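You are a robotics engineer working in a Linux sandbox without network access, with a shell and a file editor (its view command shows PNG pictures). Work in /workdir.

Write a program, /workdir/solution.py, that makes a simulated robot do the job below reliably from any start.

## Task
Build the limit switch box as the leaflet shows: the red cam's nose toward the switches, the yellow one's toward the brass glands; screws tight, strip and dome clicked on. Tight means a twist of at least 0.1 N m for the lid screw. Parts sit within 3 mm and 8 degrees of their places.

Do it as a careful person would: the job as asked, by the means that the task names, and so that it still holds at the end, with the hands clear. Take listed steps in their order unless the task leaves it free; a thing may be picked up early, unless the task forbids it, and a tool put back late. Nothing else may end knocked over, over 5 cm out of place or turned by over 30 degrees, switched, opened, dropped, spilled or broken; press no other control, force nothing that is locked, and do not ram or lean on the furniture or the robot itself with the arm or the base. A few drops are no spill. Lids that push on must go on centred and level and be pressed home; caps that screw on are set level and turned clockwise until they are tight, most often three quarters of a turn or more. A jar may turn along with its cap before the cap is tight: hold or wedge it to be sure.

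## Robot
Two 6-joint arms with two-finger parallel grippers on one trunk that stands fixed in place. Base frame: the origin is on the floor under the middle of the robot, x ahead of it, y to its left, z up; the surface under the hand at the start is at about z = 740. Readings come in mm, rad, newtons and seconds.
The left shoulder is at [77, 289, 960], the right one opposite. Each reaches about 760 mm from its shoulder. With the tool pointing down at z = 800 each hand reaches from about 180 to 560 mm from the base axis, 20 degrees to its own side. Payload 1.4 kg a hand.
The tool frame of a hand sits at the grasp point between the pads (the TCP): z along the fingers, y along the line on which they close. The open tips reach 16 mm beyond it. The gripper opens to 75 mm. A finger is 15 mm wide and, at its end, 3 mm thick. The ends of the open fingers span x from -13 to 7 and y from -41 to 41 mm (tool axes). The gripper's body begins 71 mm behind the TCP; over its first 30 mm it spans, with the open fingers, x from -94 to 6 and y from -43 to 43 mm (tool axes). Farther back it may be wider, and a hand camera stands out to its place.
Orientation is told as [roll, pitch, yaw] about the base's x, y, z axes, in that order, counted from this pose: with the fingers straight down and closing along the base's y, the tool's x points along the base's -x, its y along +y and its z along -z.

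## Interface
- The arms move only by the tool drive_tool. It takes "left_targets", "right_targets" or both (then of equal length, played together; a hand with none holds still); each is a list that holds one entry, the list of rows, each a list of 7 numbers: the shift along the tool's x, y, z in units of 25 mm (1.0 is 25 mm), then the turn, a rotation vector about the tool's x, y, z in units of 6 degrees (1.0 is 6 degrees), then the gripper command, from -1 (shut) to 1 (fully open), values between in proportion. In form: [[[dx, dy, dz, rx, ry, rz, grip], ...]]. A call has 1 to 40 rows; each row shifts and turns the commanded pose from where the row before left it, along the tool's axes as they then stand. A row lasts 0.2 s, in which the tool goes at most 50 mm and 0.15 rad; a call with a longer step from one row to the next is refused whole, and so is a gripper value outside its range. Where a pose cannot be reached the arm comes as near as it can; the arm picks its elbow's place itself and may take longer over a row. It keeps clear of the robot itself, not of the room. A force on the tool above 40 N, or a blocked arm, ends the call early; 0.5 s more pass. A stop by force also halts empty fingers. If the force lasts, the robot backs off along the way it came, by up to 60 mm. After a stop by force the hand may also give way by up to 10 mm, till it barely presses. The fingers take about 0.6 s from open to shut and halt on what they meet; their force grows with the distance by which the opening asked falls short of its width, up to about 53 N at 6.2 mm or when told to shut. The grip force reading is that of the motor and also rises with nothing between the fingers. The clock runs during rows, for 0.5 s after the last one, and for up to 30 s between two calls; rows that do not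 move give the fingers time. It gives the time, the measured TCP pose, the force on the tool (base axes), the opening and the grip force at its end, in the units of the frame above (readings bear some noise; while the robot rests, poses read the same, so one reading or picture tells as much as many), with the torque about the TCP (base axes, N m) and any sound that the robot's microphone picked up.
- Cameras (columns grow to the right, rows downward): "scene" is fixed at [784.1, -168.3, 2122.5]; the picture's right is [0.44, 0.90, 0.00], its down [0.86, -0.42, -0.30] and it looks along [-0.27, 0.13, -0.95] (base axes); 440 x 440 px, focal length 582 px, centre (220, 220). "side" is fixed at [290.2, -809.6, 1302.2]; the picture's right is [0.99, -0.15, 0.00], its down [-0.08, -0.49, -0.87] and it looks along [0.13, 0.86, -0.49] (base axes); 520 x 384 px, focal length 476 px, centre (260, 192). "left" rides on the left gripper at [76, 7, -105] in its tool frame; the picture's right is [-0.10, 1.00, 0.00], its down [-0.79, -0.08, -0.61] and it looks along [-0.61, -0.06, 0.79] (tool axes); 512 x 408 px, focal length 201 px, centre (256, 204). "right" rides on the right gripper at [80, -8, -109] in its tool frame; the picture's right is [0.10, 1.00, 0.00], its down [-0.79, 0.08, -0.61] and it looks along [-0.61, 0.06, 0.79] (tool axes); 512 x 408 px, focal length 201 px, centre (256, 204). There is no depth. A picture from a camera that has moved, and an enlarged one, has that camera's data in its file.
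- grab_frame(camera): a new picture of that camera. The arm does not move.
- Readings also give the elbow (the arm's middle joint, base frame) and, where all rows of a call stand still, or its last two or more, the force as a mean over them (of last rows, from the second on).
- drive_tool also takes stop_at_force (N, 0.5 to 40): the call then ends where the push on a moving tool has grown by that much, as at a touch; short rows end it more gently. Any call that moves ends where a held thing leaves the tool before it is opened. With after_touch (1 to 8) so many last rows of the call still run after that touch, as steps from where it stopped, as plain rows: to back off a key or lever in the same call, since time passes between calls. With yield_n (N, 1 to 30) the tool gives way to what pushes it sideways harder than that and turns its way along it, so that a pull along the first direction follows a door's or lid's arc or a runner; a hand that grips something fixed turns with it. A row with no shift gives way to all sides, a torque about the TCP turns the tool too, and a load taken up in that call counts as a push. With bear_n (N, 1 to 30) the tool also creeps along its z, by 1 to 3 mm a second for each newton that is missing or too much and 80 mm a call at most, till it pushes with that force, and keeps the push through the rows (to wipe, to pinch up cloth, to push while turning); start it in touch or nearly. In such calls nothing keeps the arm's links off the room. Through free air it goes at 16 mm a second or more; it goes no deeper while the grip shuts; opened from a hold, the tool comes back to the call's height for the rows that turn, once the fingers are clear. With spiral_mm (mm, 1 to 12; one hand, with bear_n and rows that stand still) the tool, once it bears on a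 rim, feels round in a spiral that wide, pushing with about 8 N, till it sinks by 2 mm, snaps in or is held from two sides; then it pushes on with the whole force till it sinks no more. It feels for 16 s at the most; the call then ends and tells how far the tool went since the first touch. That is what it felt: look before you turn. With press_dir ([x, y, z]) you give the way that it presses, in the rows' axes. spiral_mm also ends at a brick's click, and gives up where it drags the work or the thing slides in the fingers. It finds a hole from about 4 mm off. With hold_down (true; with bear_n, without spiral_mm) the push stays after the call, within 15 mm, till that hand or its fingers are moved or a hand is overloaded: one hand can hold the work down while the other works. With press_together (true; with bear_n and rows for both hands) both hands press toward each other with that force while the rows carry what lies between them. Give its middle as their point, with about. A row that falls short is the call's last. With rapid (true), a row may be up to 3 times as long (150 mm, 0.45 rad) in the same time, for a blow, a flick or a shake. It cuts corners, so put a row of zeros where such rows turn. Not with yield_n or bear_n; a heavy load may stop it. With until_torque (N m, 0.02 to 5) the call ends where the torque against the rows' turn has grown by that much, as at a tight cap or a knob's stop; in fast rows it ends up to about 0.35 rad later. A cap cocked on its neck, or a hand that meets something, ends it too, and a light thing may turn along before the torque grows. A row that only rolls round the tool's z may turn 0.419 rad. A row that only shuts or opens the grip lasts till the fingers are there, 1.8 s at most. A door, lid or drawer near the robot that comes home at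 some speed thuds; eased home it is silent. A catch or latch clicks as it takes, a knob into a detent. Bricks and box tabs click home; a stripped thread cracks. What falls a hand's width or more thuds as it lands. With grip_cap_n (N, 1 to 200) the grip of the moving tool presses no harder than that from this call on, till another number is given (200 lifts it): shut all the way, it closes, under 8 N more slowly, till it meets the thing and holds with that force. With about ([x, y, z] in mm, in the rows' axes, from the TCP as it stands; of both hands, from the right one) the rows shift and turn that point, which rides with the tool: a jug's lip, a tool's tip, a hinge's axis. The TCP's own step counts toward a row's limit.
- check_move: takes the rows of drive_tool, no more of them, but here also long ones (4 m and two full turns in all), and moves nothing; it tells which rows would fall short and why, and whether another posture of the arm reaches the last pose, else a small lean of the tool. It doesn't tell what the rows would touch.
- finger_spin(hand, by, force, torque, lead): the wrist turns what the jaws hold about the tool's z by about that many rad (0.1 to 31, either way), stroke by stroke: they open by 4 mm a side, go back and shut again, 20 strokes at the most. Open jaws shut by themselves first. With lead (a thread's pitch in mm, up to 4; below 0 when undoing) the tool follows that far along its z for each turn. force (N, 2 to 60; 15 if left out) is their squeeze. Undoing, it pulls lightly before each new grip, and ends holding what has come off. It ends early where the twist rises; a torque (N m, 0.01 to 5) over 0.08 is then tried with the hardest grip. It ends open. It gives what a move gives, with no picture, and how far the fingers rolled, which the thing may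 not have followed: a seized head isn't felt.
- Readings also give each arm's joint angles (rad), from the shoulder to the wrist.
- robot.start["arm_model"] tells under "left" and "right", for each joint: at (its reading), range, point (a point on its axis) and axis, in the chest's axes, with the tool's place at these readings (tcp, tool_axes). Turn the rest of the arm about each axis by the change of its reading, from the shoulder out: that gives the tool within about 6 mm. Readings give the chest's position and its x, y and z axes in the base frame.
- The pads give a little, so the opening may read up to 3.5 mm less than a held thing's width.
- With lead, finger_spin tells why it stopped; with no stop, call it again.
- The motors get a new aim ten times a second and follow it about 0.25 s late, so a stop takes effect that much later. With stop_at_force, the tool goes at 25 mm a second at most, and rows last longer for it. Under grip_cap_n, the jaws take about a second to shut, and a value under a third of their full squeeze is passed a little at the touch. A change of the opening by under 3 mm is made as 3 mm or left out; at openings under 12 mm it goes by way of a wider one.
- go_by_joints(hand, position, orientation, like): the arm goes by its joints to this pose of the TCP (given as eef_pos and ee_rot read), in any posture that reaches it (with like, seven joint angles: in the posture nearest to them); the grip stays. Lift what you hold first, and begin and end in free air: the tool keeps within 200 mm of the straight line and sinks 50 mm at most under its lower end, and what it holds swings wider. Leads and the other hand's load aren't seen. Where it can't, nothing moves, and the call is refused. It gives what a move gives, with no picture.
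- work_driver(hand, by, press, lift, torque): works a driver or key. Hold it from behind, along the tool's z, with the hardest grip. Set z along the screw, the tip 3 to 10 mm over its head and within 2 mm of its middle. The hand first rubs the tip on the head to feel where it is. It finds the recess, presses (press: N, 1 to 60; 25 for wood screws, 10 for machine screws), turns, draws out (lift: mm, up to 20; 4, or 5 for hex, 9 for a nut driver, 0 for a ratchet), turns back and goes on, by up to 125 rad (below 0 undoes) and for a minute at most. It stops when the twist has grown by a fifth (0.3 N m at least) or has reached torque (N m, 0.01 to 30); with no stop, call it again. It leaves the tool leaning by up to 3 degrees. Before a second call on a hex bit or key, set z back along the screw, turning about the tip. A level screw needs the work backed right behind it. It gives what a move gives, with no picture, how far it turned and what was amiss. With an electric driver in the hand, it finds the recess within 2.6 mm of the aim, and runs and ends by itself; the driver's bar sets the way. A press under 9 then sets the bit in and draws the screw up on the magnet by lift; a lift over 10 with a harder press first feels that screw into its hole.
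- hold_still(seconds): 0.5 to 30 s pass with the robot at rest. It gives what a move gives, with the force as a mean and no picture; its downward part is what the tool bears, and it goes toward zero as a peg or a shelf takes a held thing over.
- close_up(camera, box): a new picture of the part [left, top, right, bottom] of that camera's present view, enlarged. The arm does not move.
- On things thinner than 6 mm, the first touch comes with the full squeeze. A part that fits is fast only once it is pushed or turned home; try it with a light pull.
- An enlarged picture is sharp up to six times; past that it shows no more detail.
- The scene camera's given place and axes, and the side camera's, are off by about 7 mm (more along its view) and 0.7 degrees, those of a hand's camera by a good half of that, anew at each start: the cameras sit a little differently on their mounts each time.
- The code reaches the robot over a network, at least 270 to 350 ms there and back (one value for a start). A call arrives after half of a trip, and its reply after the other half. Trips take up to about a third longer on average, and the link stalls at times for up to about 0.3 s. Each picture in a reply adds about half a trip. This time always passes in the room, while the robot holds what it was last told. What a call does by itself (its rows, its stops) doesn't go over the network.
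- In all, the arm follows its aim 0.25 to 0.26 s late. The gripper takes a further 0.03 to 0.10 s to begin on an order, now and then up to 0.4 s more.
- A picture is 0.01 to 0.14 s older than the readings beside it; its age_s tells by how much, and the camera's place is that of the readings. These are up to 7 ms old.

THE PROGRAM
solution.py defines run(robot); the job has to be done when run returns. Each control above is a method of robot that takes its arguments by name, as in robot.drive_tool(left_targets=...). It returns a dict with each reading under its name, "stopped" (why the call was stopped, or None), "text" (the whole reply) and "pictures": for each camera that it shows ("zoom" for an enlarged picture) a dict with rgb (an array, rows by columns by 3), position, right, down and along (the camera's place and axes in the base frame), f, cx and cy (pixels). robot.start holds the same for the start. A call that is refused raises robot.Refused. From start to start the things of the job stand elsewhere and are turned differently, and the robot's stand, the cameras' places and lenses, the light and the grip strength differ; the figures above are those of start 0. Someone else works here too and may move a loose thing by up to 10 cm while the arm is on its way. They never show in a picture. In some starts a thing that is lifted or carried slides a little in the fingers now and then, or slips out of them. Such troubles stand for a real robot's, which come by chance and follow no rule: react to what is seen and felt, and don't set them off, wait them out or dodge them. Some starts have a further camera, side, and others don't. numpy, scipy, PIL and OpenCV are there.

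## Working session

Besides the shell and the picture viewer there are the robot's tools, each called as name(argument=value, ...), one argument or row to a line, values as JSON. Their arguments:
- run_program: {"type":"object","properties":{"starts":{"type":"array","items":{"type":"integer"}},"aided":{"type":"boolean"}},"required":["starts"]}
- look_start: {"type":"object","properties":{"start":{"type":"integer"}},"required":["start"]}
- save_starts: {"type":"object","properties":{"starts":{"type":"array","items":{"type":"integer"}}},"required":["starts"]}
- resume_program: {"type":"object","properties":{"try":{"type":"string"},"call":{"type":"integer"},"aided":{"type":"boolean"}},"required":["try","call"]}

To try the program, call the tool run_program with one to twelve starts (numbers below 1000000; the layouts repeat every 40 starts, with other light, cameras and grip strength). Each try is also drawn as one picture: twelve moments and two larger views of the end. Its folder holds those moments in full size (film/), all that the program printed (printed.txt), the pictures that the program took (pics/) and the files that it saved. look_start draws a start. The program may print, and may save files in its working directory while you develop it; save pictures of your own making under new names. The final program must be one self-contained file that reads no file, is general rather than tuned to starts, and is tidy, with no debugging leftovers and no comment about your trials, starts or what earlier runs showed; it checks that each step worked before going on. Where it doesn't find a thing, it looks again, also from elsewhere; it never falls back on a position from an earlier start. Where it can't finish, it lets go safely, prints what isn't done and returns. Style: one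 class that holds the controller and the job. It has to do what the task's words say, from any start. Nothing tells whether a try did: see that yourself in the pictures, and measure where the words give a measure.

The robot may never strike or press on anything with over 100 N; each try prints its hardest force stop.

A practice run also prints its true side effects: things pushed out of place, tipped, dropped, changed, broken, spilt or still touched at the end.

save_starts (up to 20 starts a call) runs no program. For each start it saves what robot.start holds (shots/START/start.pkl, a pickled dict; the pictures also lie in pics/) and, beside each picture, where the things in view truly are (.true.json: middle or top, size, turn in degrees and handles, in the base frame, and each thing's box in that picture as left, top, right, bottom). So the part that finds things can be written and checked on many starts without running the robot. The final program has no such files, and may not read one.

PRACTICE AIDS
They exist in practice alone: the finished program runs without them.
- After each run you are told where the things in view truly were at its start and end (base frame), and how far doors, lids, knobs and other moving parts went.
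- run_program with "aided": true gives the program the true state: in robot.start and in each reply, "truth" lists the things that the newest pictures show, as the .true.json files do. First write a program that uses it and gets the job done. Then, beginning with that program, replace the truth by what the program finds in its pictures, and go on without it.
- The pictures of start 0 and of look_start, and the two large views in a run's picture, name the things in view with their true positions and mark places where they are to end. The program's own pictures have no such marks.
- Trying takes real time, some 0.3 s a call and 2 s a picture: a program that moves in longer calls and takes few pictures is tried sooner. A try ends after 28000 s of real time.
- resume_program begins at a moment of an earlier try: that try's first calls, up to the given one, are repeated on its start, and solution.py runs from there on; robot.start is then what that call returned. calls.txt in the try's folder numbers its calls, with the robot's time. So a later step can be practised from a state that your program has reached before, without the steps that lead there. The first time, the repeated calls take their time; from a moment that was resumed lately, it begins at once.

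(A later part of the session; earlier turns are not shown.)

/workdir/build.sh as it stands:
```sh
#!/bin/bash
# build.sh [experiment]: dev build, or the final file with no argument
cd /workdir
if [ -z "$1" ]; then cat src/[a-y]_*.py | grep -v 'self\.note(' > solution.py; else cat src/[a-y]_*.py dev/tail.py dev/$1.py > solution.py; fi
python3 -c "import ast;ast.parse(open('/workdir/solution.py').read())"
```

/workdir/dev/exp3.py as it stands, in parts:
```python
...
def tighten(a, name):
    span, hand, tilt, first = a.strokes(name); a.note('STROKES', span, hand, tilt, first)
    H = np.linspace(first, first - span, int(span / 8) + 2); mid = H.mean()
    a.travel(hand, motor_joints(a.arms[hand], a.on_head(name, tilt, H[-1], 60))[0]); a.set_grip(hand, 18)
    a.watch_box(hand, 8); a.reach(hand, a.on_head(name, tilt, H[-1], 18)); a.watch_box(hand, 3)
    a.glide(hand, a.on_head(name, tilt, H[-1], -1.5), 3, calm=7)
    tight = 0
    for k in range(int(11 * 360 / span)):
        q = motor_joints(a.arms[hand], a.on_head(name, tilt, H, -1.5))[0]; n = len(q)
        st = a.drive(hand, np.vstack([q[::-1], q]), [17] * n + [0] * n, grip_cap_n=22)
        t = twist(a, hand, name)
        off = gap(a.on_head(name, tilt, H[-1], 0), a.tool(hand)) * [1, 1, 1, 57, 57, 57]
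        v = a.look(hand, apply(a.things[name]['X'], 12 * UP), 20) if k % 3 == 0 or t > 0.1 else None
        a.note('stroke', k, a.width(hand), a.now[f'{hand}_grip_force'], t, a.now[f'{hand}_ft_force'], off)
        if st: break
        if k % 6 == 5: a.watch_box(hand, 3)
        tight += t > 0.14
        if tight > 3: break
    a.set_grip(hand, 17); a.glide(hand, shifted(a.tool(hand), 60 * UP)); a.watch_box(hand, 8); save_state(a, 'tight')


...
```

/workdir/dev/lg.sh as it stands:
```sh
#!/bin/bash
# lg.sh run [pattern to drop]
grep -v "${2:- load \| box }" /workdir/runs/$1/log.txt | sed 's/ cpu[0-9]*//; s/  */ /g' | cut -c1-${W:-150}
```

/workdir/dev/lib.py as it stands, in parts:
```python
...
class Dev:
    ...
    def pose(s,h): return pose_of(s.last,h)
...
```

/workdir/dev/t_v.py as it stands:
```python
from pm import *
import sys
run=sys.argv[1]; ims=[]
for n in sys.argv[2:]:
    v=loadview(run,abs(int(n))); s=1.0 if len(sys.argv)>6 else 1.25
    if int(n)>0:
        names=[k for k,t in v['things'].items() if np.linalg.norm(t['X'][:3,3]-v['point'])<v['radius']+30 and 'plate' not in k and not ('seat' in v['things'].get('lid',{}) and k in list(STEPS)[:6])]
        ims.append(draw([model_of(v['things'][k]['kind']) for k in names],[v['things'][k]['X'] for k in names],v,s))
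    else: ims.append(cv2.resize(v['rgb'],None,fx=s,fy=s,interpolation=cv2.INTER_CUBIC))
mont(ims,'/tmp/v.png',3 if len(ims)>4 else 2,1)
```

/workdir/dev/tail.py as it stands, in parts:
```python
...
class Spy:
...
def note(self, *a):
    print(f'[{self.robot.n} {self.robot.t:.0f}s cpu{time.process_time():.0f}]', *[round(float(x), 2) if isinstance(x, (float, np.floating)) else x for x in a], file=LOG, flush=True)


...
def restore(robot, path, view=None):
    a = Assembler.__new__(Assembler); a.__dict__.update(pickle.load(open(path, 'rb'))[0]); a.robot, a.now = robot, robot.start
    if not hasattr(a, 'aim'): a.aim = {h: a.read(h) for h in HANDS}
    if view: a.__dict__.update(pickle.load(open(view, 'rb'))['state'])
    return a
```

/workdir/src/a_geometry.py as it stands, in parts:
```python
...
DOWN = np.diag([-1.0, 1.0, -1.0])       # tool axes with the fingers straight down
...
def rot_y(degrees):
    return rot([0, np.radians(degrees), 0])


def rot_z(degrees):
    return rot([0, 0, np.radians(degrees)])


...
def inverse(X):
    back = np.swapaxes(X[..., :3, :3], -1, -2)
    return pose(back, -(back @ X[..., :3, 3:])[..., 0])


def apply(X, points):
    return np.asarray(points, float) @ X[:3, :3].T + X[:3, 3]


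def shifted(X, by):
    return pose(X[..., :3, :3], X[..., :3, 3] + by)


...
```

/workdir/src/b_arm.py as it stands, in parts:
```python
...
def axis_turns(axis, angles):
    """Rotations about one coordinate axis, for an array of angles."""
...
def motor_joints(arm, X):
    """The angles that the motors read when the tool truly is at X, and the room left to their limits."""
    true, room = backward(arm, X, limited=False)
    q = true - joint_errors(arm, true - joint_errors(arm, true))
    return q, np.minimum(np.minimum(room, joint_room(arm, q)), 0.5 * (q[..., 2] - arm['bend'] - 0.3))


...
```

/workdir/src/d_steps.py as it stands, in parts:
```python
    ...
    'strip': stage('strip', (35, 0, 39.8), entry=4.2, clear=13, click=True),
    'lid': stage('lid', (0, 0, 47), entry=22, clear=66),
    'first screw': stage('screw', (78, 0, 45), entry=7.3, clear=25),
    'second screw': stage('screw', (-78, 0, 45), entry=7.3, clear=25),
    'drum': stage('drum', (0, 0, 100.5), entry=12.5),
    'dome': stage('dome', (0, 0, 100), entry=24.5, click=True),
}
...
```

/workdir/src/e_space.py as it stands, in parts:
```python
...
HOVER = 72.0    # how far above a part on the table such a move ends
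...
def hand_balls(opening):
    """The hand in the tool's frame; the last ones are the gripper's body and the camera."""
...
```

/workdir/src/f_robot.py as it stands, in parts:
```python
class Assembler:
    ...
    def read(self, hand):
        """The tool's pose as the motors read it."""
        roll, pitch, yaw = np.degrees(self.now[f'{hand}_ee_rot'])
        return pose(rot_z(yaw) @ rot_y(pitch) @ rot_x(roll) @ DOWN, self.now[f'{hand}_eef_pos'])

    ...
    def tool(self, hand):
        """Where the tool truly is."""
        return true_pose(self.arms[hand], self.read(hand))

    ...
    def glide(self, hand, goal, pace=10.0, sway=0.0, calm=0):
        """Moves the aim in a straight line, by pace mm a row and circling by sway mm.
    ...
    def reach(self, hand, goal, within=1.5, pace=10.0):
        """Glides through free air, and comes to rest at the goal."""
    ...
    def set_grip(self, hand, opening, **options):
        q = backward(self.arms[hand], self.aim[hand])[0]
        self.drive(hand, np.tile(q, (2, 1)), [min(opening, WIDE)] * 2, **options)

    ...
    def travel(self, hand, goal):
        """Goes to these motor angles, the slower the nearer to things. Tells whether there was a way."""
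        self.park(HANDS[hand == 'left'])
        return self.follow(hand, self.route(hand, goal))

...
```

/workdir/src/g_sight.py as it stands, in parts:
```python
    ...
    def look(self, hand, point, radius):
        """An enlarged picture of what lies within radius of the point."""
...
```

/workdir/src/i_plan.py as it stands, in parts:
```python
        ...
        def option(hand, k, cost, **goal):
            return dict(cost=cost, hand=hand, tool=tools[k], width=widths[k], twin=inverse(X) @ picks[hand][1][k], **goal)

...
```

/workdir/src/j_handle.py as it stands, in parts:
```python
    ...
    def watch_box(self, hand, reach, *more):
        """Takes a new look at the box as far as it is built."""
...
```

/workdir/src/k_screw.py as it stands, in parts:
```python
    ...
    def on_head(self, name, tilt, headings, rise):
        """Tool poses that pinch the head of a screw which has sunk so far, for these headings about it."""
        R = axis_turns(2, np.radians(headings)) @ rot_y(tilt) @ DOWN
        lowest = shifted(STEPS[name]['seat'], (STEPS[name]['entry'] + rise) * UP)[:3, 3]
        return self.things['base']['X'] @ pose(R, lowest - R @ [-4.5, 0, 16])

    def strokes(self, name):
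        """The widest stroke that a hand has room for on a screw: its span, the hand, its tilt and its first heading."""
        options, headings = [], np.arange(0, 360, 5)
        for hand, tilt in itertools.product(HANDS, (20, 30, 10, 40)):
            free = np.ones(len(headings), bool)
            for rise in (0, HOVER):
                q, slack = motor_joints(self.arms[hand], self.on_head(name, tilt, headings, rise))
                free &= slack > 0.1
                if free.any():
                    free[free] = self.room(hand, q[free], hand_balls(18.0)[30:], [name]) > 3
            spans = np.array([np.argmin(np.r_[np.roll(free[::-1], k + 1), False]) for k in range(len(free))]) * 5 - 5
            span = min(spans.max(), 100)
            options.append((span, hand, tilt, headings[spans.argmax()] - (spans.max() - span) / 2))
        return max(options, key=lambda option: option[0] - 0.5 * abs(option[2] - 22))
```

resume_program(
  try="020_start17",
  call=518,
  aided=true,
)

```text
start 17: the program ran to its end; ended at 1253 s after 50 calls; force stops 0; side effects: none; picture: runs/021_start17/film.png
truly, at the start (base frame, mm): switch box base middle [361.0, -59.0, 796.0], turned -90.0 degrees; micro switch middle [361.0, 192.0, 756.0], turned -90.0 degrees; micro switch middle [382.0, 122.0, 753.0], turned -77.0 degrees; switch spacer middle [268.0, 19.0, 743.0], turned -84.0 degrees; red cam middle [240.0, 257.0, 748.0], turned 65.0 degrees; yellow cam middle [490.0, 276.0, 750.0], turned 104.0 degrees; switch box lid middle [466.0, -313.0, 777.0], turned -22.0 degrees; beacon drum middle [524.0, -143.0, 752.0], turned -148.0 degrees; terminal strip middle [412.0, -192.0, 748.0], turned -120.0 degrees; lid screw middle [438.0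, -12.0, 744.0], turned 139.0 degrees; lid screw middle [479.0, -201.0, 744.0], turned 94.0 degrees; clear dome middle [246.0, -365.0, 755.0], turned 134.0 degrees; electric cross screwdriver middle [535.0, 163.0, 899.0], turned -91.0 degrees; way bar (green end pushed in: it drives in; red: o middle [531.0, 163.0, 848.0], slid to 5.0 (shut -5.0, open 5.0); electric cross screwdriver shaft middle [536.0, 163.0, 795.0], turned to 0.0 degrees (shut 0.0, open 360.0); leaflet middle [727.0, -102.0, 873.0], turned -102.0 degrees
truly, at the end (base frame, mm): switch box base middle [361.0, -58.0, 796.0], turned -90.0 degrees; switch box lid middle [364.0, -58.0, 816.0], turned -90.0 degrees; beacon drum middle [524.0, -143.0, 752.0], turned -148.0 degrees; lid screw middle [438.0, -12.0, 744.0], turned 139.0 degrees; lid screw middle [364.0, -136.0, 789.0], turned -100.0 degrees; clear dome middle [246.0, -365.0, 755.0], turned 134.0 degrees; electric cross screwdriver middle [535.0, 163.0, 899.0], turned -91.0 degrees; leaflet middle [727.0, -102.0, 873.0], turned -102.0 degrees
truly, parts that move: way bar (green end pushed in: it drives in; red: o slides from -5 (shut) to 5 (open) mm: 5 at the start, 5 to 5 on the way, 5 at the end; electric cross screwdriver shaft turns from 0 (shut) to 360 (open) degrees: 0 at the start, 0 to 0 on the way, 0 at the end
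```

```bash
cd /workdir; dev/lg.sh 021_start17 'lower \|grip_cap.*None $' | cut -c1-170
```

```text
[0 0s] STROKES 60 right 30 50.0
[3 1087s] box 0.64 [ 0.41 1.75 -0.07 0.29 -0.23 0.19] [0.38 0.22 0.21]
[6 1095s] box 0.61 [ 0.4 -0.04 -0.35 0.05 0.04 0.01] [0.35 0.26 0.19]
[9 1105s] stroke 0 9.9 25.7 -0.0 [-0.7, -2.7, 5.4] [-0.71 -1.8 4.2 0.76 -0.18 0.27]
[10 1111s] stroke 1 9.7 26.2 0.03 [0.6, -3.6, 3.2] [-0.17 -0.52 4.26 1.31 -0.14 -0.01]
[11 1116s] stroke 2 9.9 18.7 -0.0 [1.9, -0.7, 0.1] [ 0.17 -0.28 4.35 0.96 -0.16 0.14]
[13 1122s] stroke 3 9.9 25.9 0.01 [0.5, -2.6, 2.7] [ 0.56 -0. 4.03 1.13 -0.36 0.52]
[14 1127s] stroke 4 9.7 26.2 0.02 [0.2, -1.8, 4.8] [ 0.85 -0.11 4.06 1.15 -0.31 0.27]
[15 1133s] stroke 5 9.7 27.2 0.03 [1.7, -1.0, 1.7] [ 0.77 0.53 4.19 0.93 -0.3 0.23]
[16 1133s] box 0.54 [ 0.36 -0.31 -0.54 -0.61 -0.08 0.54] [0.35 0.28 0.2 ]
[18 1139s] stroke 6 9.9 25.3 0.06 [0.7, -2.3, 4.0] [-0.3 -0.79 4.05 1.25 0.02 0.53]
[19 1145s] stroke 7 9.7 26.0 0.02 [0.5, -2.0, 1.2] [-0.3 -0.55 3.94 0.96 -0.11 0.17]
[21 1150s] stroke 8 9.7 27.3 0.1 [0.1, -2.7, 4.1] [-0.46 -2.49 3.91 0.73 0.06 0.47]
[23 1156s] stroke 9 9.9 26.1 0.03 [1.0, -2.1, 1.5] [-0.47 -3. 3.84 0.7 0.08 0.13]
[24 1162s] stroke 10 9.7 26.4 0.04 [-1.3, -3.3, 5.0] [-0.54 -2.87 3.83 0.47 0.12 0.23]
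[25 1168s] stroke 11 9.7 26.3 0.05 [0.4, -2.1, 2.4] [ 0.22 -0.98 4.17 0.96 -0.02 0.4 ]
[26 1168s] box 0.59 [-0.23 0.17 0.16 0.13 0.16 0.33] [0.34 0.28 0.21]
[28 1174s] stroke 12 9.9 19.5 0.05 [0.5, -2.0, 1.4] [-0.65 -2.04 4.17 1.04 -0.23 0.07]
[29 1180s] stroke 13 9.7 25.4 0.01 [1.3, -0.7, 2.6] [-0.43 -2.15 4.01 1.02 -0.24 0.47]
[30 1185s] stroke 14 9.4 26.0 0.07 [-3.2, -3.2, 4.8] [-0.99 -3.53 3.78 0.53 -0.09 0.3 ]
[32 1190s] stroke 15 9.2 26.7 0.02 [0.4, -4.4, 5.6] [-1.29 -5.06 4.32 0.45 0.12 0.12]
[33 1196s] stroke 16 9.7 29.1 0.02 [0.8, -2.1, 1.7] [-0.6 -4.28 4.03 0.65 -0.02 0.36]
[34 1202s] stroke 17 9.4 27.2 0.06 [1.2, -2.1, 1.4] [-0.85 -4.72 4.24 0.08 0.2 -0.01]
[35 1202s] box 0.58 [ 0.43 0.37 0.21 -0.27 -0.05 -0.01] [0.36 0.29 0.25]
[37 1208s] stroke 18 9.2 27.5 0.07 [1.6, -2.2, 2.8] [-1.49 -5.81 3.42 0.23 0.27 0.11]
[38 1214s] stroke 19 9.7 26.0 0.09 [-0.1, -4.0, 2.7] [-1.1 -4.68 3.37 0.22 0.18 0.05]
[39 1219s] stroke 20 9.2 27.9 0.02 [1.1, -1.5, 0.0] [-1.55 -5.43 3.6 0.55 -0.15 0.1 ]
[41 1225s] stroke 21 9.2 23.5 0.09 [0.9, -3.0, 3.2] [-1.5 -5.41 3.53 0.34 0.25 0.11]
[42 1231s] stroke 22 9.4 24.6 0.03 [0.0, -3.9, 3.5] [-1.69 -5.58 3.55 0.13 0.29 -0.07]
[43 1236s] stroke 23 9.2 27.2 0.07 [0.9, -2.0, 0.1] [-1.84 -5.82 3.59 0.41 -0.02 -0.02]
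[44 1236s] box 0.56 [-0.24 0. -0.08 -0.11 0.02 -0.31] [0.36 0.29 0.26]
[46 1242s] stroke 24 9.2 24.9 0.07 [2.8, -1.3, 0.9] [-1.17 -4.59 3.41 0.31 -0.12 -0.04]
 [47] drive_tool {'grip_cap_n': 22} stopped in row 17 (right hand): the held thing left the tool; the commanded pose is now the measured one stopped i
[47 1248s] stroke 25 0.0 19.1 -0.01 [0.2, -1.1, 0.8] [ 2.93 -7.13 6.87 0.43 -0.58 12.68]
[50 1252s] box 0.6 [-0.82 0.22 0.97 0.54 0.01 -0.51] [0.37 0.25 0.22]
[50 1252s] STATE tight
```

```bash
cd /workdir; cat > dev/exp6.py <<'E'


def run(robot):
    robot = Spy(robot); a = restore(robot, '/workdir/runs/020_start17/state_first_screw.pkl'); hand = 'right'
    try:
        for tilt in (0, 10, 20, 30, 40, 0, -15, -30, -42):
            R = rot_z(180 + 0) @ rot_y(tilt) @ DOWN
            R = rot_y(tilt) @ DOWN
            at = lambda z: a.things['base']['X'] @ pose(R, np.array([44, 0, 90 + z]) - R @ [0, 0, 16])
            if not a.travel(hand, motor_joints(a.arms[hand], at(45))[0]): a.note('no way', tilt); continue
            a.set_grip(hand, 11); a.watch_box(hand, 8); a.reach(hand, at(14)); a.watch_box(hand, 3)
            for z in range(8, -12, -3):
                a.glide(hand, at(z), 1, 1.2)
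                if a.tool(hand)[2, 3] - at(z)[2, 3] > 4.5: break
            a.watch_box(hand, 3); a.watch_box(hand, 3); a.look(hand, apply(a.tool(hand), [0, 0, 14]), 20)
            T = inverse(a.things['base']['X']) @ a.tool(hand)
            a.note('TOUCH', tilt, np.degrees(np.arcsin(T[2, 0])), 'heights', apply(T, [[6.5, 0, 15], [5.5, 0, 16], [0, 0, 16], [-4.5, 0, 16], [-13, 0, 8]])[:, 2] - 90, a.now['right_ft_force'])
            a.glide(hand, at(30))
    except Exception:
        a.note(traceback.format_exc()); print('FAILED')
E
./build.sh exp6
```

```text
(no output)
```

resume_program(
  try="020_start17",
  call=518,
)

```text
start 17: the program ran to its end; ended at 1219 s after 88 calls; force stops 0; side effects: none; picture: runs/022_start17/film.png
truly, at the start (base frame, mm): switch box base middle [361.0, -59.0, 796.0], turned -90.0 degrees; micro switch middle [361.0, 192.0, 756.0], turned -90.0 degrees; micro switch middle [382.0, 122.0, 753.0], turned -77.0 degrees; switch spacer middle [268.0, 19.0, 743.0], turned -84.0 degrees; red cam middle [240.0, 257.0, 748.0], turned 65.0 degrees; yellow cam middle [490.0, 276.0, 750.0], turned 104.0 degrees; switch box lid middle [466.0, -313.0, 777.0], turned -22.0 degrees; beacon drum middle [524.0, -143.0, 752.0], turned -148.0 degrees; terminal strip middle [412.0, -192.0, 748.0], turned -120.0 degrees; lid screw middle [438.0, -12.0, 744.0], turned 139.0 degrees; lid screw middle [479.0, -201.0, 744.0], turned 94.0 degrees; clear dome middle [246.0, -365.0, 755.0], turned 134.0 degrees; electric cross screwdriver middle [535.0, 163.0, 899.0], turned -91.0 degrees; way bar (green end pushed in: it drives in; red: o middle [531.0, 163.0, 848.0], slid to 5.0 (shut -5.0, open 5.0); electric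 cross screwdriver shaft middle [536.0, 163.0, 795.0], turned to 0.0 degrees (shut 0.0, open 360.0); leaflet middle [727.0, -102.0, 873.0], turned -102.0 degrees
truly, at the end (base frame, mm): switch box base middle [361.0, -59.0, 796.0], turned -90.0 degrees; yellow cam middle [360.0, -60.0, 804.0], turned -180.0 degrees; switch box lid middle [364.0, -59.0, 816.0], turned -90.0 degrees; beacon drum middle [524.0, -143.0, 752.0], turned -148.0 degrees; lid screw middle [438.0, -12.0, 744.0], turned 139.0 degrees; clear dome middle [246.0, -365.0, 755.0], turned 134.0 degrees; electric cross screwdriver middle [535.0, 163.0, 899.0], turned -91.0 degrees; leaflet middle [727.0, -102.0, 873.0], turned -102.0 degrees
truly, parts that move: way bar (green end pushed in: it drives in; red: o slides from -5 (shut) to 5 (open) mm: 5 at the start, 5 to 5 on the way, 5 at the end; electric cross screwdriver shaft turns from 0 (shut) to 360 (open) degrees: 0 at the start, 0 to 0 on the way, 0 at the end
FAILED
```

```bash
cd /workdir; dev/lg.sh 022_start17 | cut -c1-170; cd dev; export OMP_NUM_THREADS=1; python3 t_v.py 021_start17 -9 -23 -32 -37 -41 -46
```

```text
[13 1103s] TOUCH 0 0.36 heights [2.52 1.52 1.48 1.45 9.4 ] [0.8, -0.9, 2.2]
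[27 1124s] TOUCH 10 10.35 heights [4.79 3.63 2.64 1.83 8.17] [-1.5, -3.1, 1.6]
[41 1146s] TOUCH 20 20.41 heights [6.74 5.45 3.54 1.97 6.5 ] [0.2, 0.1, 0.2]
[54 1165s] TOUCH 30 30.78 heights [9.17 7.8 4.98 2.68 5.21] [-0.4, -0.6, 1.0]
[67 1184s] TOUCH 40 41.01 heights [10.69 9.28 5.67 2.71 3.17] [-1.2, 0.2, 1.0]
[81 1206s] TOUCH 0 0.31 heights [2.51 1.5 1.47 1.45 9.4 ] [0.7, 0.1, 1.1]
 [83] drive_tool {} None right hand out of reach, approached as far as the arm can: row 2 (row 2: joint 6 at its end (1 is at the shoulder); short by 
 [86] drive_tool {} None right hand out of reach, approached as far as the arm can: row 6 (row 6: joint 6 at its end (1 is at the shoulder); short by 
 [88] drive_tool {} None right hand out of reach, approached as far as the arm can: row 1 (row 1: joint 6 at its end (1 is at the shoulder); short by 
[88 1219s] Traceback (most recent call last):
 File "solution.py", line 1945, in run
 a.set_grip(hand, 11); a.watch_box(hand, 8); a.reach(hand, at(14)); a.watch_box(hand, 3)
 ~~~~~~~^^^^^^^^^^^^^^
 File "solution.py", line 1225, in reach
 raise RuntimeError(f'the {hand} hand did not get where it should')
RuntimeError: the right hand did not get where it should
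```

View /tmp/v.png

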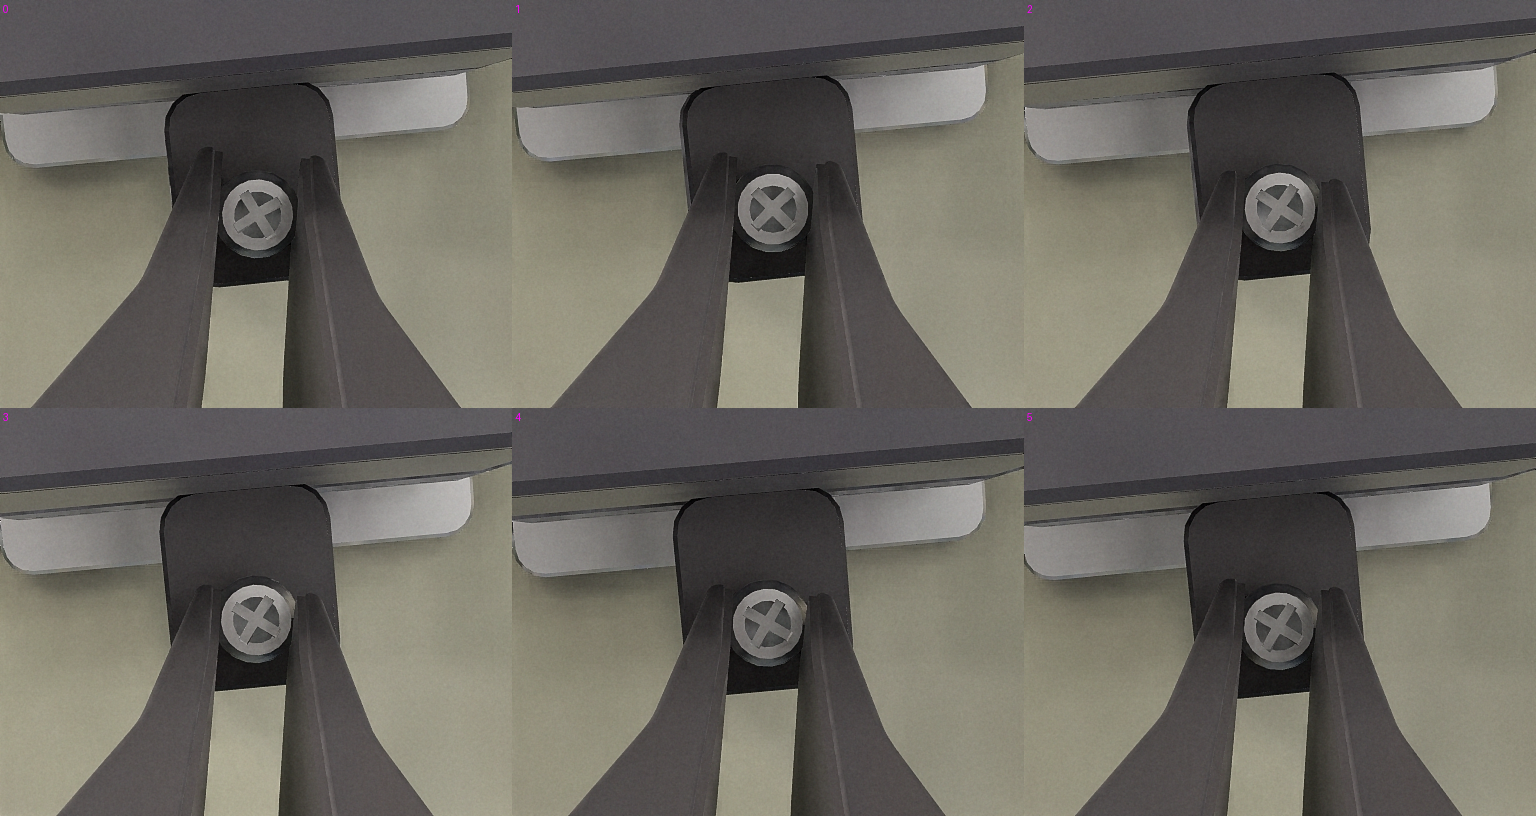

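```bash
cd /workdir; python3 - <<'E'
p='src/d_steps.py'; s=open(p).read()
s=s.replace("(0, 0, 47), entry=22, clear=66","(0, 0, 48), entry=21, clear=65").replace("0, 45), entry=7.3","0, 44), entry=9.6")
s=s.replace("(0, 0, 100.5), entry=12.5","(0, 0, 101.5), entry=11.5").replace("(0, 0, 100), entry=24.5","(0, 0, 101), entry=24.5")
open(p,'w').write(s)
p='src/k_screw.py'; s=open(p).read()
s=s.replace("R @ [-4.5, 0, 16])","R @ [-6.5, 0, 16] + 0.22 * (20 - tilt) * axis_turns(2, np.radians(headings))[..., 0])")
open(p,'w').write(s)
p='dev/exp3.py'; s=open(p).read()
s=s.replace("H[-1], -1.5), 3","H[-1], 0), 3").replace("    tight = 0\n","    tight = 0; bias = np.array([0, 0, -1.0])\n")
s=s.replace("a.on_head(name, tilt, H, -1.5))[0]","shifted(a.on_head(name, tilt, H, 0), bias))[0]")
s=s.replace("        if st: break\n","        if st: break\n        bias[:2] = np.clip(bias[:2] - 0.3 * off[:2], -2, 2)\n")
s=s.replace("    try:\n        tighten","    a.things['lid']['seat'][2, 3] = 48; a.things['first screw']['seat'][2, 3] = 44\n    try:\n        tighten")
open(p,'w').write(s)
E
./build.sh exp3
```

```text
(no output)
```

resume_program(
  try="020_start17",
  call=518,
)

```text
start 17: the program ran to its end; ended at 1099 s after 6 calls; force stops 0; side effects: sb lid is still touched; picture: runs/023_start17/film.png
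truly, at the start (base frame, mm): switch box base middle [361.0, -59.0, 796.0], turned -90.0 degrees; micro switch middle [361.0, 192.0, 756.0], turned -90.0 degrees; micro switch middle [382.0, 122.0, 753.0], turned -77.0 degrees; switch spacer middle [268.0, 19.0, 743.0], turned -84.0 degrees; red cam middle [240.0, 257.0, 748.0], turned 65.0 degrees; yellow cam middle [490.0, 276.0, 750.0], turned 104.0 degrees; switch box lid middle [466.0, -313.0, 777.0], turned -22.0 degrees; beacon drum middle [524.0, -143.0, 752.0], turned -148.0 degrees; terminal strip middle [412.0, -192.0, 748.0], turned -120.0 degrees; lid screw middle [438.0, -12.0, 744.0], turned 139.0 degrees; lid screw middle [479.0, -201.0, 744.0], turned 94.0 degrees; clear dome middle [246.0, -365.0, 755.0], turned 134.0 degrees; electric cross screwdriver middle [535.0, 163.0, 899.0], turned -91.0 degrees; way bar (green end pushed in: it drives in; red: o middle [531.0, 163.0, 848.0], slid to 5.0 (shut -5.0, open 5.0); electric cross screwdriver shaft middle [536.0, 163.0, 795.0], turned to 0.0 degrees (shut 0.0, open 360.0); leaflet middle [727.0, -102.0, 873.0], turned -102.0 degrees
truly, at the end (base frame, mm): switch box base middle [363.0, -54.0, 796.0], turned -90.0 degrees; yellow cam middle [362.0, -55.0, 804.0], turned -179.0 degrees; switch box lid middle [365.0, -54.0, 816.0], turned -89.0 degrees; beacon drum middle [524.0, -143.0, 752.0], turned -148.0 degrees; lid screw middle [438.0, -12.0, 744.0], turned 139.0 degrees; lid screw middle [366.0, -132.0, 793.0], turned -95.0 degrees; clear dome middle [246.0, -365.0, 755.0], turned 134.0 degrees; electric cross screwdriver middle [535.0, 163.0, 899.0], turned -91.0 degrees; leaflet middle [727.0, -102.0, 873.0], turned -102.0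 degrees
truly, parts that move: way bar (green end pushed in: it drives in; red: o slides from -5 (shut) to 5 (open) mm: 5 at the start, 5 to 5 on the way, 5 at the end; electric cross screwdriver shaft turns from 0 (shut) to 360 (open) degrees: 0 at the start, 0 to 0 on the way, 0 at the end
FAILED
```

```bash
cd /workdir; dev/lg.sh 023_start17 'lower \|grip_cap.*None $' | cut -c1-170
```

```text
[0 0s] STROKES 50 right 30 40.0
[3 1088s] box 0.65 [ 0.32 1.54 -0.66 0.1 -0.22 0.16] [0.37 0.25 0.22]
[6 1099s] Traceback (most recent call last):
 File "solution.py", line 1981, in run
 tighten(a, 'first screw')
 ~~~~~~~^^^^^^^^^^^^^^^^^^
 File "solution.py", line 1959, in tighten
 a.watch_box(hand, 8); a.reach(hand, a.on_head(name, tilt, H[-1], 18)); a.watch_box(hand, 3)
 ~~~~~~~^^^^^^^^^^^^^^^^^^^^^^^^^^^^^^^^^^^^^^^^
 File "solution.py", line 1225, in reach
 raise RuntimeError(f'the {hand} hand did not get where it should')
RuntimeError: the right hand did not get where it should
```

```bash
cd /workdir; python3 - <<'E'
p='src/k_screw.py'; s=open(p).read()
s=s.replace("R @ [-6.5, 0, 16] + 0.22 * (20 - tilt) * axis_turns(2, np.radians(headings))[..., 0])","R @ [-6.5, 0, 16] + 4.2 * axis_turns(2, np.radians(headings))[..., 0])")
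s=s.replace("(20, 30, 10, 40)","(14, 7, 0, 20)").replace("for rise in (0, HOVER)","for rise in (3, HOVER)").replace("hand_balls(18.0)[30:], [name]) > 3","hand_balls(16.0), [name]) > 1.5").replace("abs(option[2] - 22)","abs(option[2] - 10)")
open(p,'w').write(s)
p='dev/exp3.py'; s=open(p).read()
s=s.replace("[17] * n","[16] * n").replace("set_grip(hand, 18)","set_grip(hand, 16)")
open(p,'w').write(s)
E
./build.sh exp3
```

```text
(no output)
```

resume_program(
  try="020_start17",
  call=518,
)

```text
start 17: the program ran to its end; ended at 1472 s after 101 calls; force stops 0; side effects: none; picture: runs/024_start17/film.png
truly, at the start (base frame, mm): switch box base middle [361.0, -59.0, 796.0], turned -90.0 degrees; micro switch middle [361.0, 192.0, 756.0], turned -90.0 degrees; micro switch middle [382.0, 122.0, 753.0], turned -77.0 degrees; switch spacer middle [268.0, 19.0, 743.0], turned -84.0 degrees; red cam middle [240.0, 257.0, 748.0], turned 65.0 degrees; yellow cam middle [490.0, 276.0, 750.0], turned 104.0 degrees; switch box lid middle [466.0, -313.0, 777.0], turned -22.0 degrees; beacon drum middle [524.0, -143.0, 752.0], turned -148.0 degrees; terminal strip middle [412.0, -192.0, 748.0], turned -120.0 degrees; lid screw middle [438.0, -12.0, 744.0], turned 139.0 degrees; lid screw middle [479.0, -201.0, 744.0], turned 94.0 degrees; clear dome middle [246.0, -365.0, 755.0], turned 134.0 degrees; electric cross screwdriver middle [535.0, 163.0, 899.0], turned -91.0 degrees; way bar (green end pushed in: it drives in; red: o middle [531.0, 163.0, 848.0], slid to 5.0 (shut -5.0, open 5.0); electric cross screwdriver shaft middle [536.0, 163.0, 795.0], turned to 0.0 degrees (shut 0.0, open 360.0); leaflet middle [727.0, -102.0,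 873.0], turned -102.0 degrees
truly, at the end (base frame, mm): switch box base middle [355.0, -50.0, 796.0], turned -96.0 degrees; switch box lid middle [357.0, -51.0, 816.0], turned -95.0 degrees; beacon drum middle [524.0, -143.0, 752.0], turned -148.0 degrees; lid screw middle [438.0, -12.0, 744.0], turned 139.0 degrees; lid screw middle [350.0, -128.0, 788.0], turned -111.0 degrees; clear dome middle [246.0, -365.0, 755.0], turned 134.0 degrees; electric cross screwdriver middle [535.0, 163.0, 899.0], turned -91.0 degrees; leaflet middle [727.0, -102.0, 873.0], turned -102.0 degrees
truly, parts that move: way bar (green end pushed in: it drives in; red: o slides from -5 (shut) to 5 (open) mm: 5 at the start, 5 to 5 on the way, 5 at the end; electric cross screwdriver shaft turns from 0 (shut) to 360 (open) degrees: 0 at the start, 0 to 0 on the way, 0 at the end
```

```bash
cd /workdir; dev/lg.sh 024_start17 'lower \|grip_cap.*None $' | cut -c1-170
```

```text
[0 0s] STROKES 65 right 20 60.0
[3 1088s] box 0.65 [ 0.06 0.72 -0.98 -0.36 -0.36 0.19] [0.46 0.44 0.27]
[6 1095s] box 0.63 [ 0.44 -0.13 -0.15 -0.01 -0. 0.03] [0.38 0.35 0.2 ]
[9 1105s] stroke 0 9.7 26.6 0.01 [1.1, -1.3, 0.9] [-0.43 -1.23 2.1 0.04 0.05 0.18]
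[10 1111s] stroke 1 9.9 19.7 -0.01 [-1.6, -1.6, 1.9] [-0.03 -0.95 1.9 0.17 0.09 0.09]
[11 1117s] stroke 2 9.7 28.3 0.03 [0.0, -1.5, 3.6] [-0.05 -0.65 1.84 0.32 -0.08 0.16]
[13 1123s] stroke 3 9.7 28.9 0.06 [0.0, -1.2, 2.2] [ 0.08 -0.95 1.86 0.17 0.2 0.25]
[14 1130s] stroke 4 9.7 28.0 0.03 [-2.3, -1.3, 0.5] [-0.04 0.19 1.86 0.25 0.1 -0.19]
[15 1135s] stroke 5 9.7 29.2 0.02 [1.6, -0.9, 1.0] [-0.12 -0.92 1.92 -0.04 0.12 -0.09]
[16 1135s] box 0.63 [0.41 0.56 0.04 0. 0.05 0.11] [0.38 0.37 0.24]
[18 1142s] stroke 6 9.9 28.7 0.02 [-2.1, -2.7, 4.0] [-0.5 -1.06 1.74 -0.09 0.44 0.38]
[19 1148s] stroke 7 9.7 28.8 0.03 [-1.1, -4.1, 3.2] [-0.23 -0.54 1.86 -0.13 0.25 -0.21]
[20 1154s] stroke 8 9.7 27.5 0.01 [1.2, -1.4, 0.8] [-0.15 -0.76 1.79 -0.06 -0.03 -0.01]
[22 1160s] stroke 9 9.7 29.8 0.01 [0.0, -1.7, 1.7] [ 0.15 -0.07 1.77 0.17 0.05 0.15]
[23 1166s] stroke 10 9.7 29.3 0.08 [2.8, -2.6, 2.0] [ 0.17 -0.14 1.86 -0.14 0.2 -0.11]
[24 1172s] stroke 11 9.7 30.1 0.05 [0.8, -3.3, 0.5] [ 0.55 0.35 2.1 -0.03 0.08 -0.14]
[25 1172s] box 0.65 [-0.23 1.18 -0.02 0.07 0.17 0.08] [0.38 0.37 0.23]
[27 1178s] stroke 12 9.7 29.6 0.03 [-0.4, -2.1, 1.7] [0.9 0.26 2.2 0.05 0.38 0.07]
[28 1184s] stroke 13 9.9 28.7 0.02 [-0.1, -2.4, 2.4] [ 0.9 -0.05 2.11 0.04 0.27 0.15]
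[29 1190s] stroke 14 9.7 27.9 0.08 [0.6, -1.7, 1.5] [ 1.1 0.38 2.24 -0.09 0.12 0.2 ]
[31 1196s] stroke 15 9.7 29.5 0.02 [0.5, -1.9, 2.1] [ 1.1 1.2 2.27 -0.08 0.13 0.09]
[32 1202s] stroke 16 9.7 28.6 0.09 [2.9, -1.5, 1.2] [ 1.27 0.04 2.38 0.09 0.11 -0.13]
[33 1208s] stroke 17 9.7 29.1 0.02 [0.9, -1.2, 1.7] [ 1.48 0.97 2.28 0.09 0.11 -0.02]
[34 1208s] box 0.62 [ 0.4 0.6 -0.2 0.18 0.13 0.34] [0.38 0.37 0.23]
[36 1214s] stroke 18 9.7 30.4 0.02 [0.6, -2.0, 2.3] [ 0.56 0.58 2.58 -0.08 0.14 -0.13]
[37 1220s] stroke 19 9.7 29.9 0.03 [3.4, -0.3, 0.2] [ 0.51 1.06 2.68 0.33 -0.28 -0.13]
[38 1226s] stroke 20 9.7 29.0 -0.03 [-2.8, -2.8, 1.9] [ 0.23 -0.86 2.61 -0.04 -0.03 -0.36]
[40 1232s] stroke 21 9.2 28.3 0.05 [-1.4, -1.8, 4.5] [ 0.85 0.15 2.67 0.01 0.07 -0.03]
[41 1238s] stroke 22 9.9 21.4 -0.0 [0.2, -1.7, 0.0] [ 0.83 1.16 2.63 0.22 -0.17 0.08]
[42 1244s] stroke 23 9.2 25.9 0.06 [-2.6, -1.2, 2.0] [ 0.64 -0.37 2.57 0.12 0.06 -0.08]
[43 1244s] box 0.63 [-0.13 0.74 0.16 0.03 -0. 0.2 ] [0.38 0.38 0.24]
[45 1250s] stroke 24 9.4 28.1 0.0 [1.4, -2.3, 1.7] [0.6 0.36 2.72 0.1 0.11 0.03]
[46 1256s] stroke 25 9.4 27.6 0.02 [1.2, -0.6, 0.7] [ 0.72 0.19 2.52 -0.2 0.03 0.14]
[47 1262s] stroke 26 9.2 26.7 0.05 [1.8, 0.2, 2.1] [ 0.8 -0.52 2.68 -0.29 0. -0.45]
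[49 1268s] stroke 27 9.7 27.6 0.13 [2.0, -1.1, 0.5] [ 1.11 0.37 2.42 -0.04 -0.04 0.25]
[50 1275s] stroke 28 9.2 30.3 0.06 [1.0, -1.2, 0.9] [ 1.3 0.87 2.64 0.06 -0.16 0.38]
[51 1280s] stroke 29 9.4 28.7 0.08 [0.3, 0.1, 1.5] [1.41 0.64 2.39 0.18 0.04 0.47]
[52 1280s] box 0.62 [ 0.93 1.12 0.05 -0.04 -0.02 0.4 ] [0.38 0.38 0.23]
[54 1287s] stroke 30 9.4 26.4 0.06 [1.1, 0.2, 0.0] [-0.05 0.11 2.56 -0.01 0.07 0.29]
[55 1293s] stroke 31 9.4 28.2 0.08 [1.7, -1.1, 1.1] [0.37 0.31 2.63 0. 0.23 0.34]
[57 1299s] stroke 32 9.4 28.4 0.11 [1.2, -2.3, 1.0] [ 0.46 0.62 2.55 -0.02 0.07 0.46]
[59 1305s] stroke 33 9.4 28.4 0.05 [1.7, -0.6, 0.8] [ 0.73 0.79 2.32 0.2 -0.16 0.33]
[60 1312s] stroke 34 9.4 28.4 0.04 [0.8, -0.2, 0.5] [ 1.25 0.98 2.26 0.19 -0.06 0.66]
[61 1318s] stroke 35 9.4 27.4 0.06 [1.8, -0.4, 0.2] [ 1.54 1.08 2.59 0.2 -0.05 0.43]
[62 1318s] box 0.62 [ 1.01 1.27 -0.17 0.01 -0.08 0.55] [0.38 0.38 0.24]
[64 1324s] stroke 36 9.4 28.0 0.05 [1.7, -1.5, 1.1] [0.7 0.12 2.65 0.01 0.3 0.48]
[65 1330s] stroke 37 9.4 28.7 0.08 [1.6, -1.0, 0.5] [1.79 0.5 2.66 0.05 0.19 0.67]
[66 1336s] stroke 38 9.4 20.8 0.08 [0.3, -1.4, 3.3] [2.06 0.07 2.53 0.16 0.03 0.28]
[68 1342s] stroke 39 0.0 40.4 -0.02 [-1.8, -0.7, 1.5] [ 8.16 0.12 4.4 0.17 -0.97 -0.37]
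[69 1349s] stroke 40 0.0 30.3 0.06 [4.0, -0.3, -1.4] [ 3.63 0.14 2.73 0.15 -0.28 -0.01]
[70 1355s] stroke 41 0.0 0.1 0.03 [1.5, -0.1, 0.2] [ 4.75 0.03 1.85 -0.05 -0.21 -0.34]
[71 1355s] box 0.23 [ 0.21 1.13 -1.33 -0.12 0.09 0.13] [0.48 0.48 0.33]
[73 1362s] stroke 42 0.0 0.0 0.04 [-0.4, -0.4, -1.3] [ 2.88 0.7 1.18 -0.03 0.06 -0.08]
[74 1368s] stroke 43 0.0 0.2 0.07 [2.3, -0.3, -1.2] [ 3.85 -0.78 2.3 0.01 -0.06 -0.28]
[75 1374s] stroke 44 0.0 0.1 0.02 [3.3, 0.7, -1.2] [ 3.75 -0.25 2.51 -0.06 -0.16 -0.15]
[77 1380s] stroke 45 0.0 22.9 0.01 [-2.9, -0.6, -0.2] [ 3.36 -0.26 1.97 0.07 0.04 -0.13]
[78 1387s] stroke 46 0.0 40.2 0.01 [-1.5, -1.5, 0.5] [ 2.78 1.12 2.49 -0.14 0.07 -0.14]
[79 1393s] stroke 47 0.0 0.1 0.04 [1.7, 0.3, -1.0] [ 3.69 0.38 2.35 -0.2 0.18 -0.1 ]
[80 1393s] box 0.18 [-0.63 0.35 -1.78 -0.25 0. -0.28] [0.5 0.52 0.33]
[82 1399s] stroke 48 0.0 0.0 0.05 [2.2, -0.7, -1.7] [ 3.88 0.16 2.84 -0.14 0.17 -0.1 ]
[83 1405s] stroke 49 0.0 0.1 0.02 [0.7, -0.8, -0.2] [ 4.68 0.67 2.58 -0.2 0.07 -0.2 ]
[84 1411s] stroke 50 0.4 0.1 0.02 [3.9, 0.1, -1.8] [ 4.24 0.13 2.24 0.07 -0.16 -0.32]
[86 1417s] stroke 51 0.0 39.8 0.04 [-0.7, -0.7, 0.0] [ 3.59 0.69 1.86 -0.19 0.18 -0.16]
[87 1424s] stroke 52 0.0 0.1 0.01 [1.7, 0.1, -1.2] [ 4.39 1.18 2.25 -0.16 0.06 0.15]
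[88 1430s] stroke 53 0.4 0.1 -0.01 [1.1, 0.1, 0.7] [ 4.39 0.66 3.02 -0.1 0.16 0.13]
[89 1430s] box 0.16 [-0.44 0.56 -0.55 0.21 -0.03 0.02] [0.49 0.5 0.35]
[91 1436s] stroke 54 0.0 0.1 -0.01 [-0.1, 0.2, -1.3] [ 4.54 0.43 3.22 0.06 -0.17 -0.09]
[92 1443s] stroke 55 0.0 0.1 -0.03 [-2.0, -0.4, 0.0] [ 3.79 1.52 1.69 -0.19 0.07 -0.08]
[93 1449s] stroke 56 0.0 0.0 0.03 [0.9, -0.1, -0.5] [ 5.37 1.24 3.37 -0.01 0.22 -0.24]
[95 1454s] stroke 57 0.4 0.0 0.03 [-1.6, 0.2, -0.5] [ 4.77 -0.49 1.97 -0.04 0.05 -0.19]
[96 1461s] stroke 58 0.0 26.8 -0.01 [2.2, 0.0, -0.2] [ 4.89 1.68 2.64 -0.08 0.22 0.04]
[97 1467s] stroke 59 0.0 39.9 0.03 [3.4, -0.2, -1.6] [ 6.06 0.41 2.89 -0.1 -0.04 -0.17]
[98 1467s] box 0.18 [-1.23 0.5 -1.63 0.1 -0.21 -0.37] [0.48 0.5 0.34]
[101 1472s] box 0.21 [-3.51 1.98 -0.44 0.33 -0.73 -0.1 ] [0.62 0.61 0.38]
[101 1472s] STATE tight
```

```bash
cd /workdir/dev; export OMP_NUM_THREADS=1; python3 t_v.py 024_start17 -31 -45 -49 -54 -57 -59 -64 -68 -73; sed -n '578,586p' ../runs/024_start17/calls.txt
```

```text
578 1311.8 s drive_tool
579 1317.7 s drive_tool
580 1318.1 s close_up
581 1323.9 s drive_tool
582 1324.3 s close_up
583 1330.5 s drive_tool
584 1336.4 s drive_tool
585 1342.4 s drive_tool
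586 1342.8 s close_up
```

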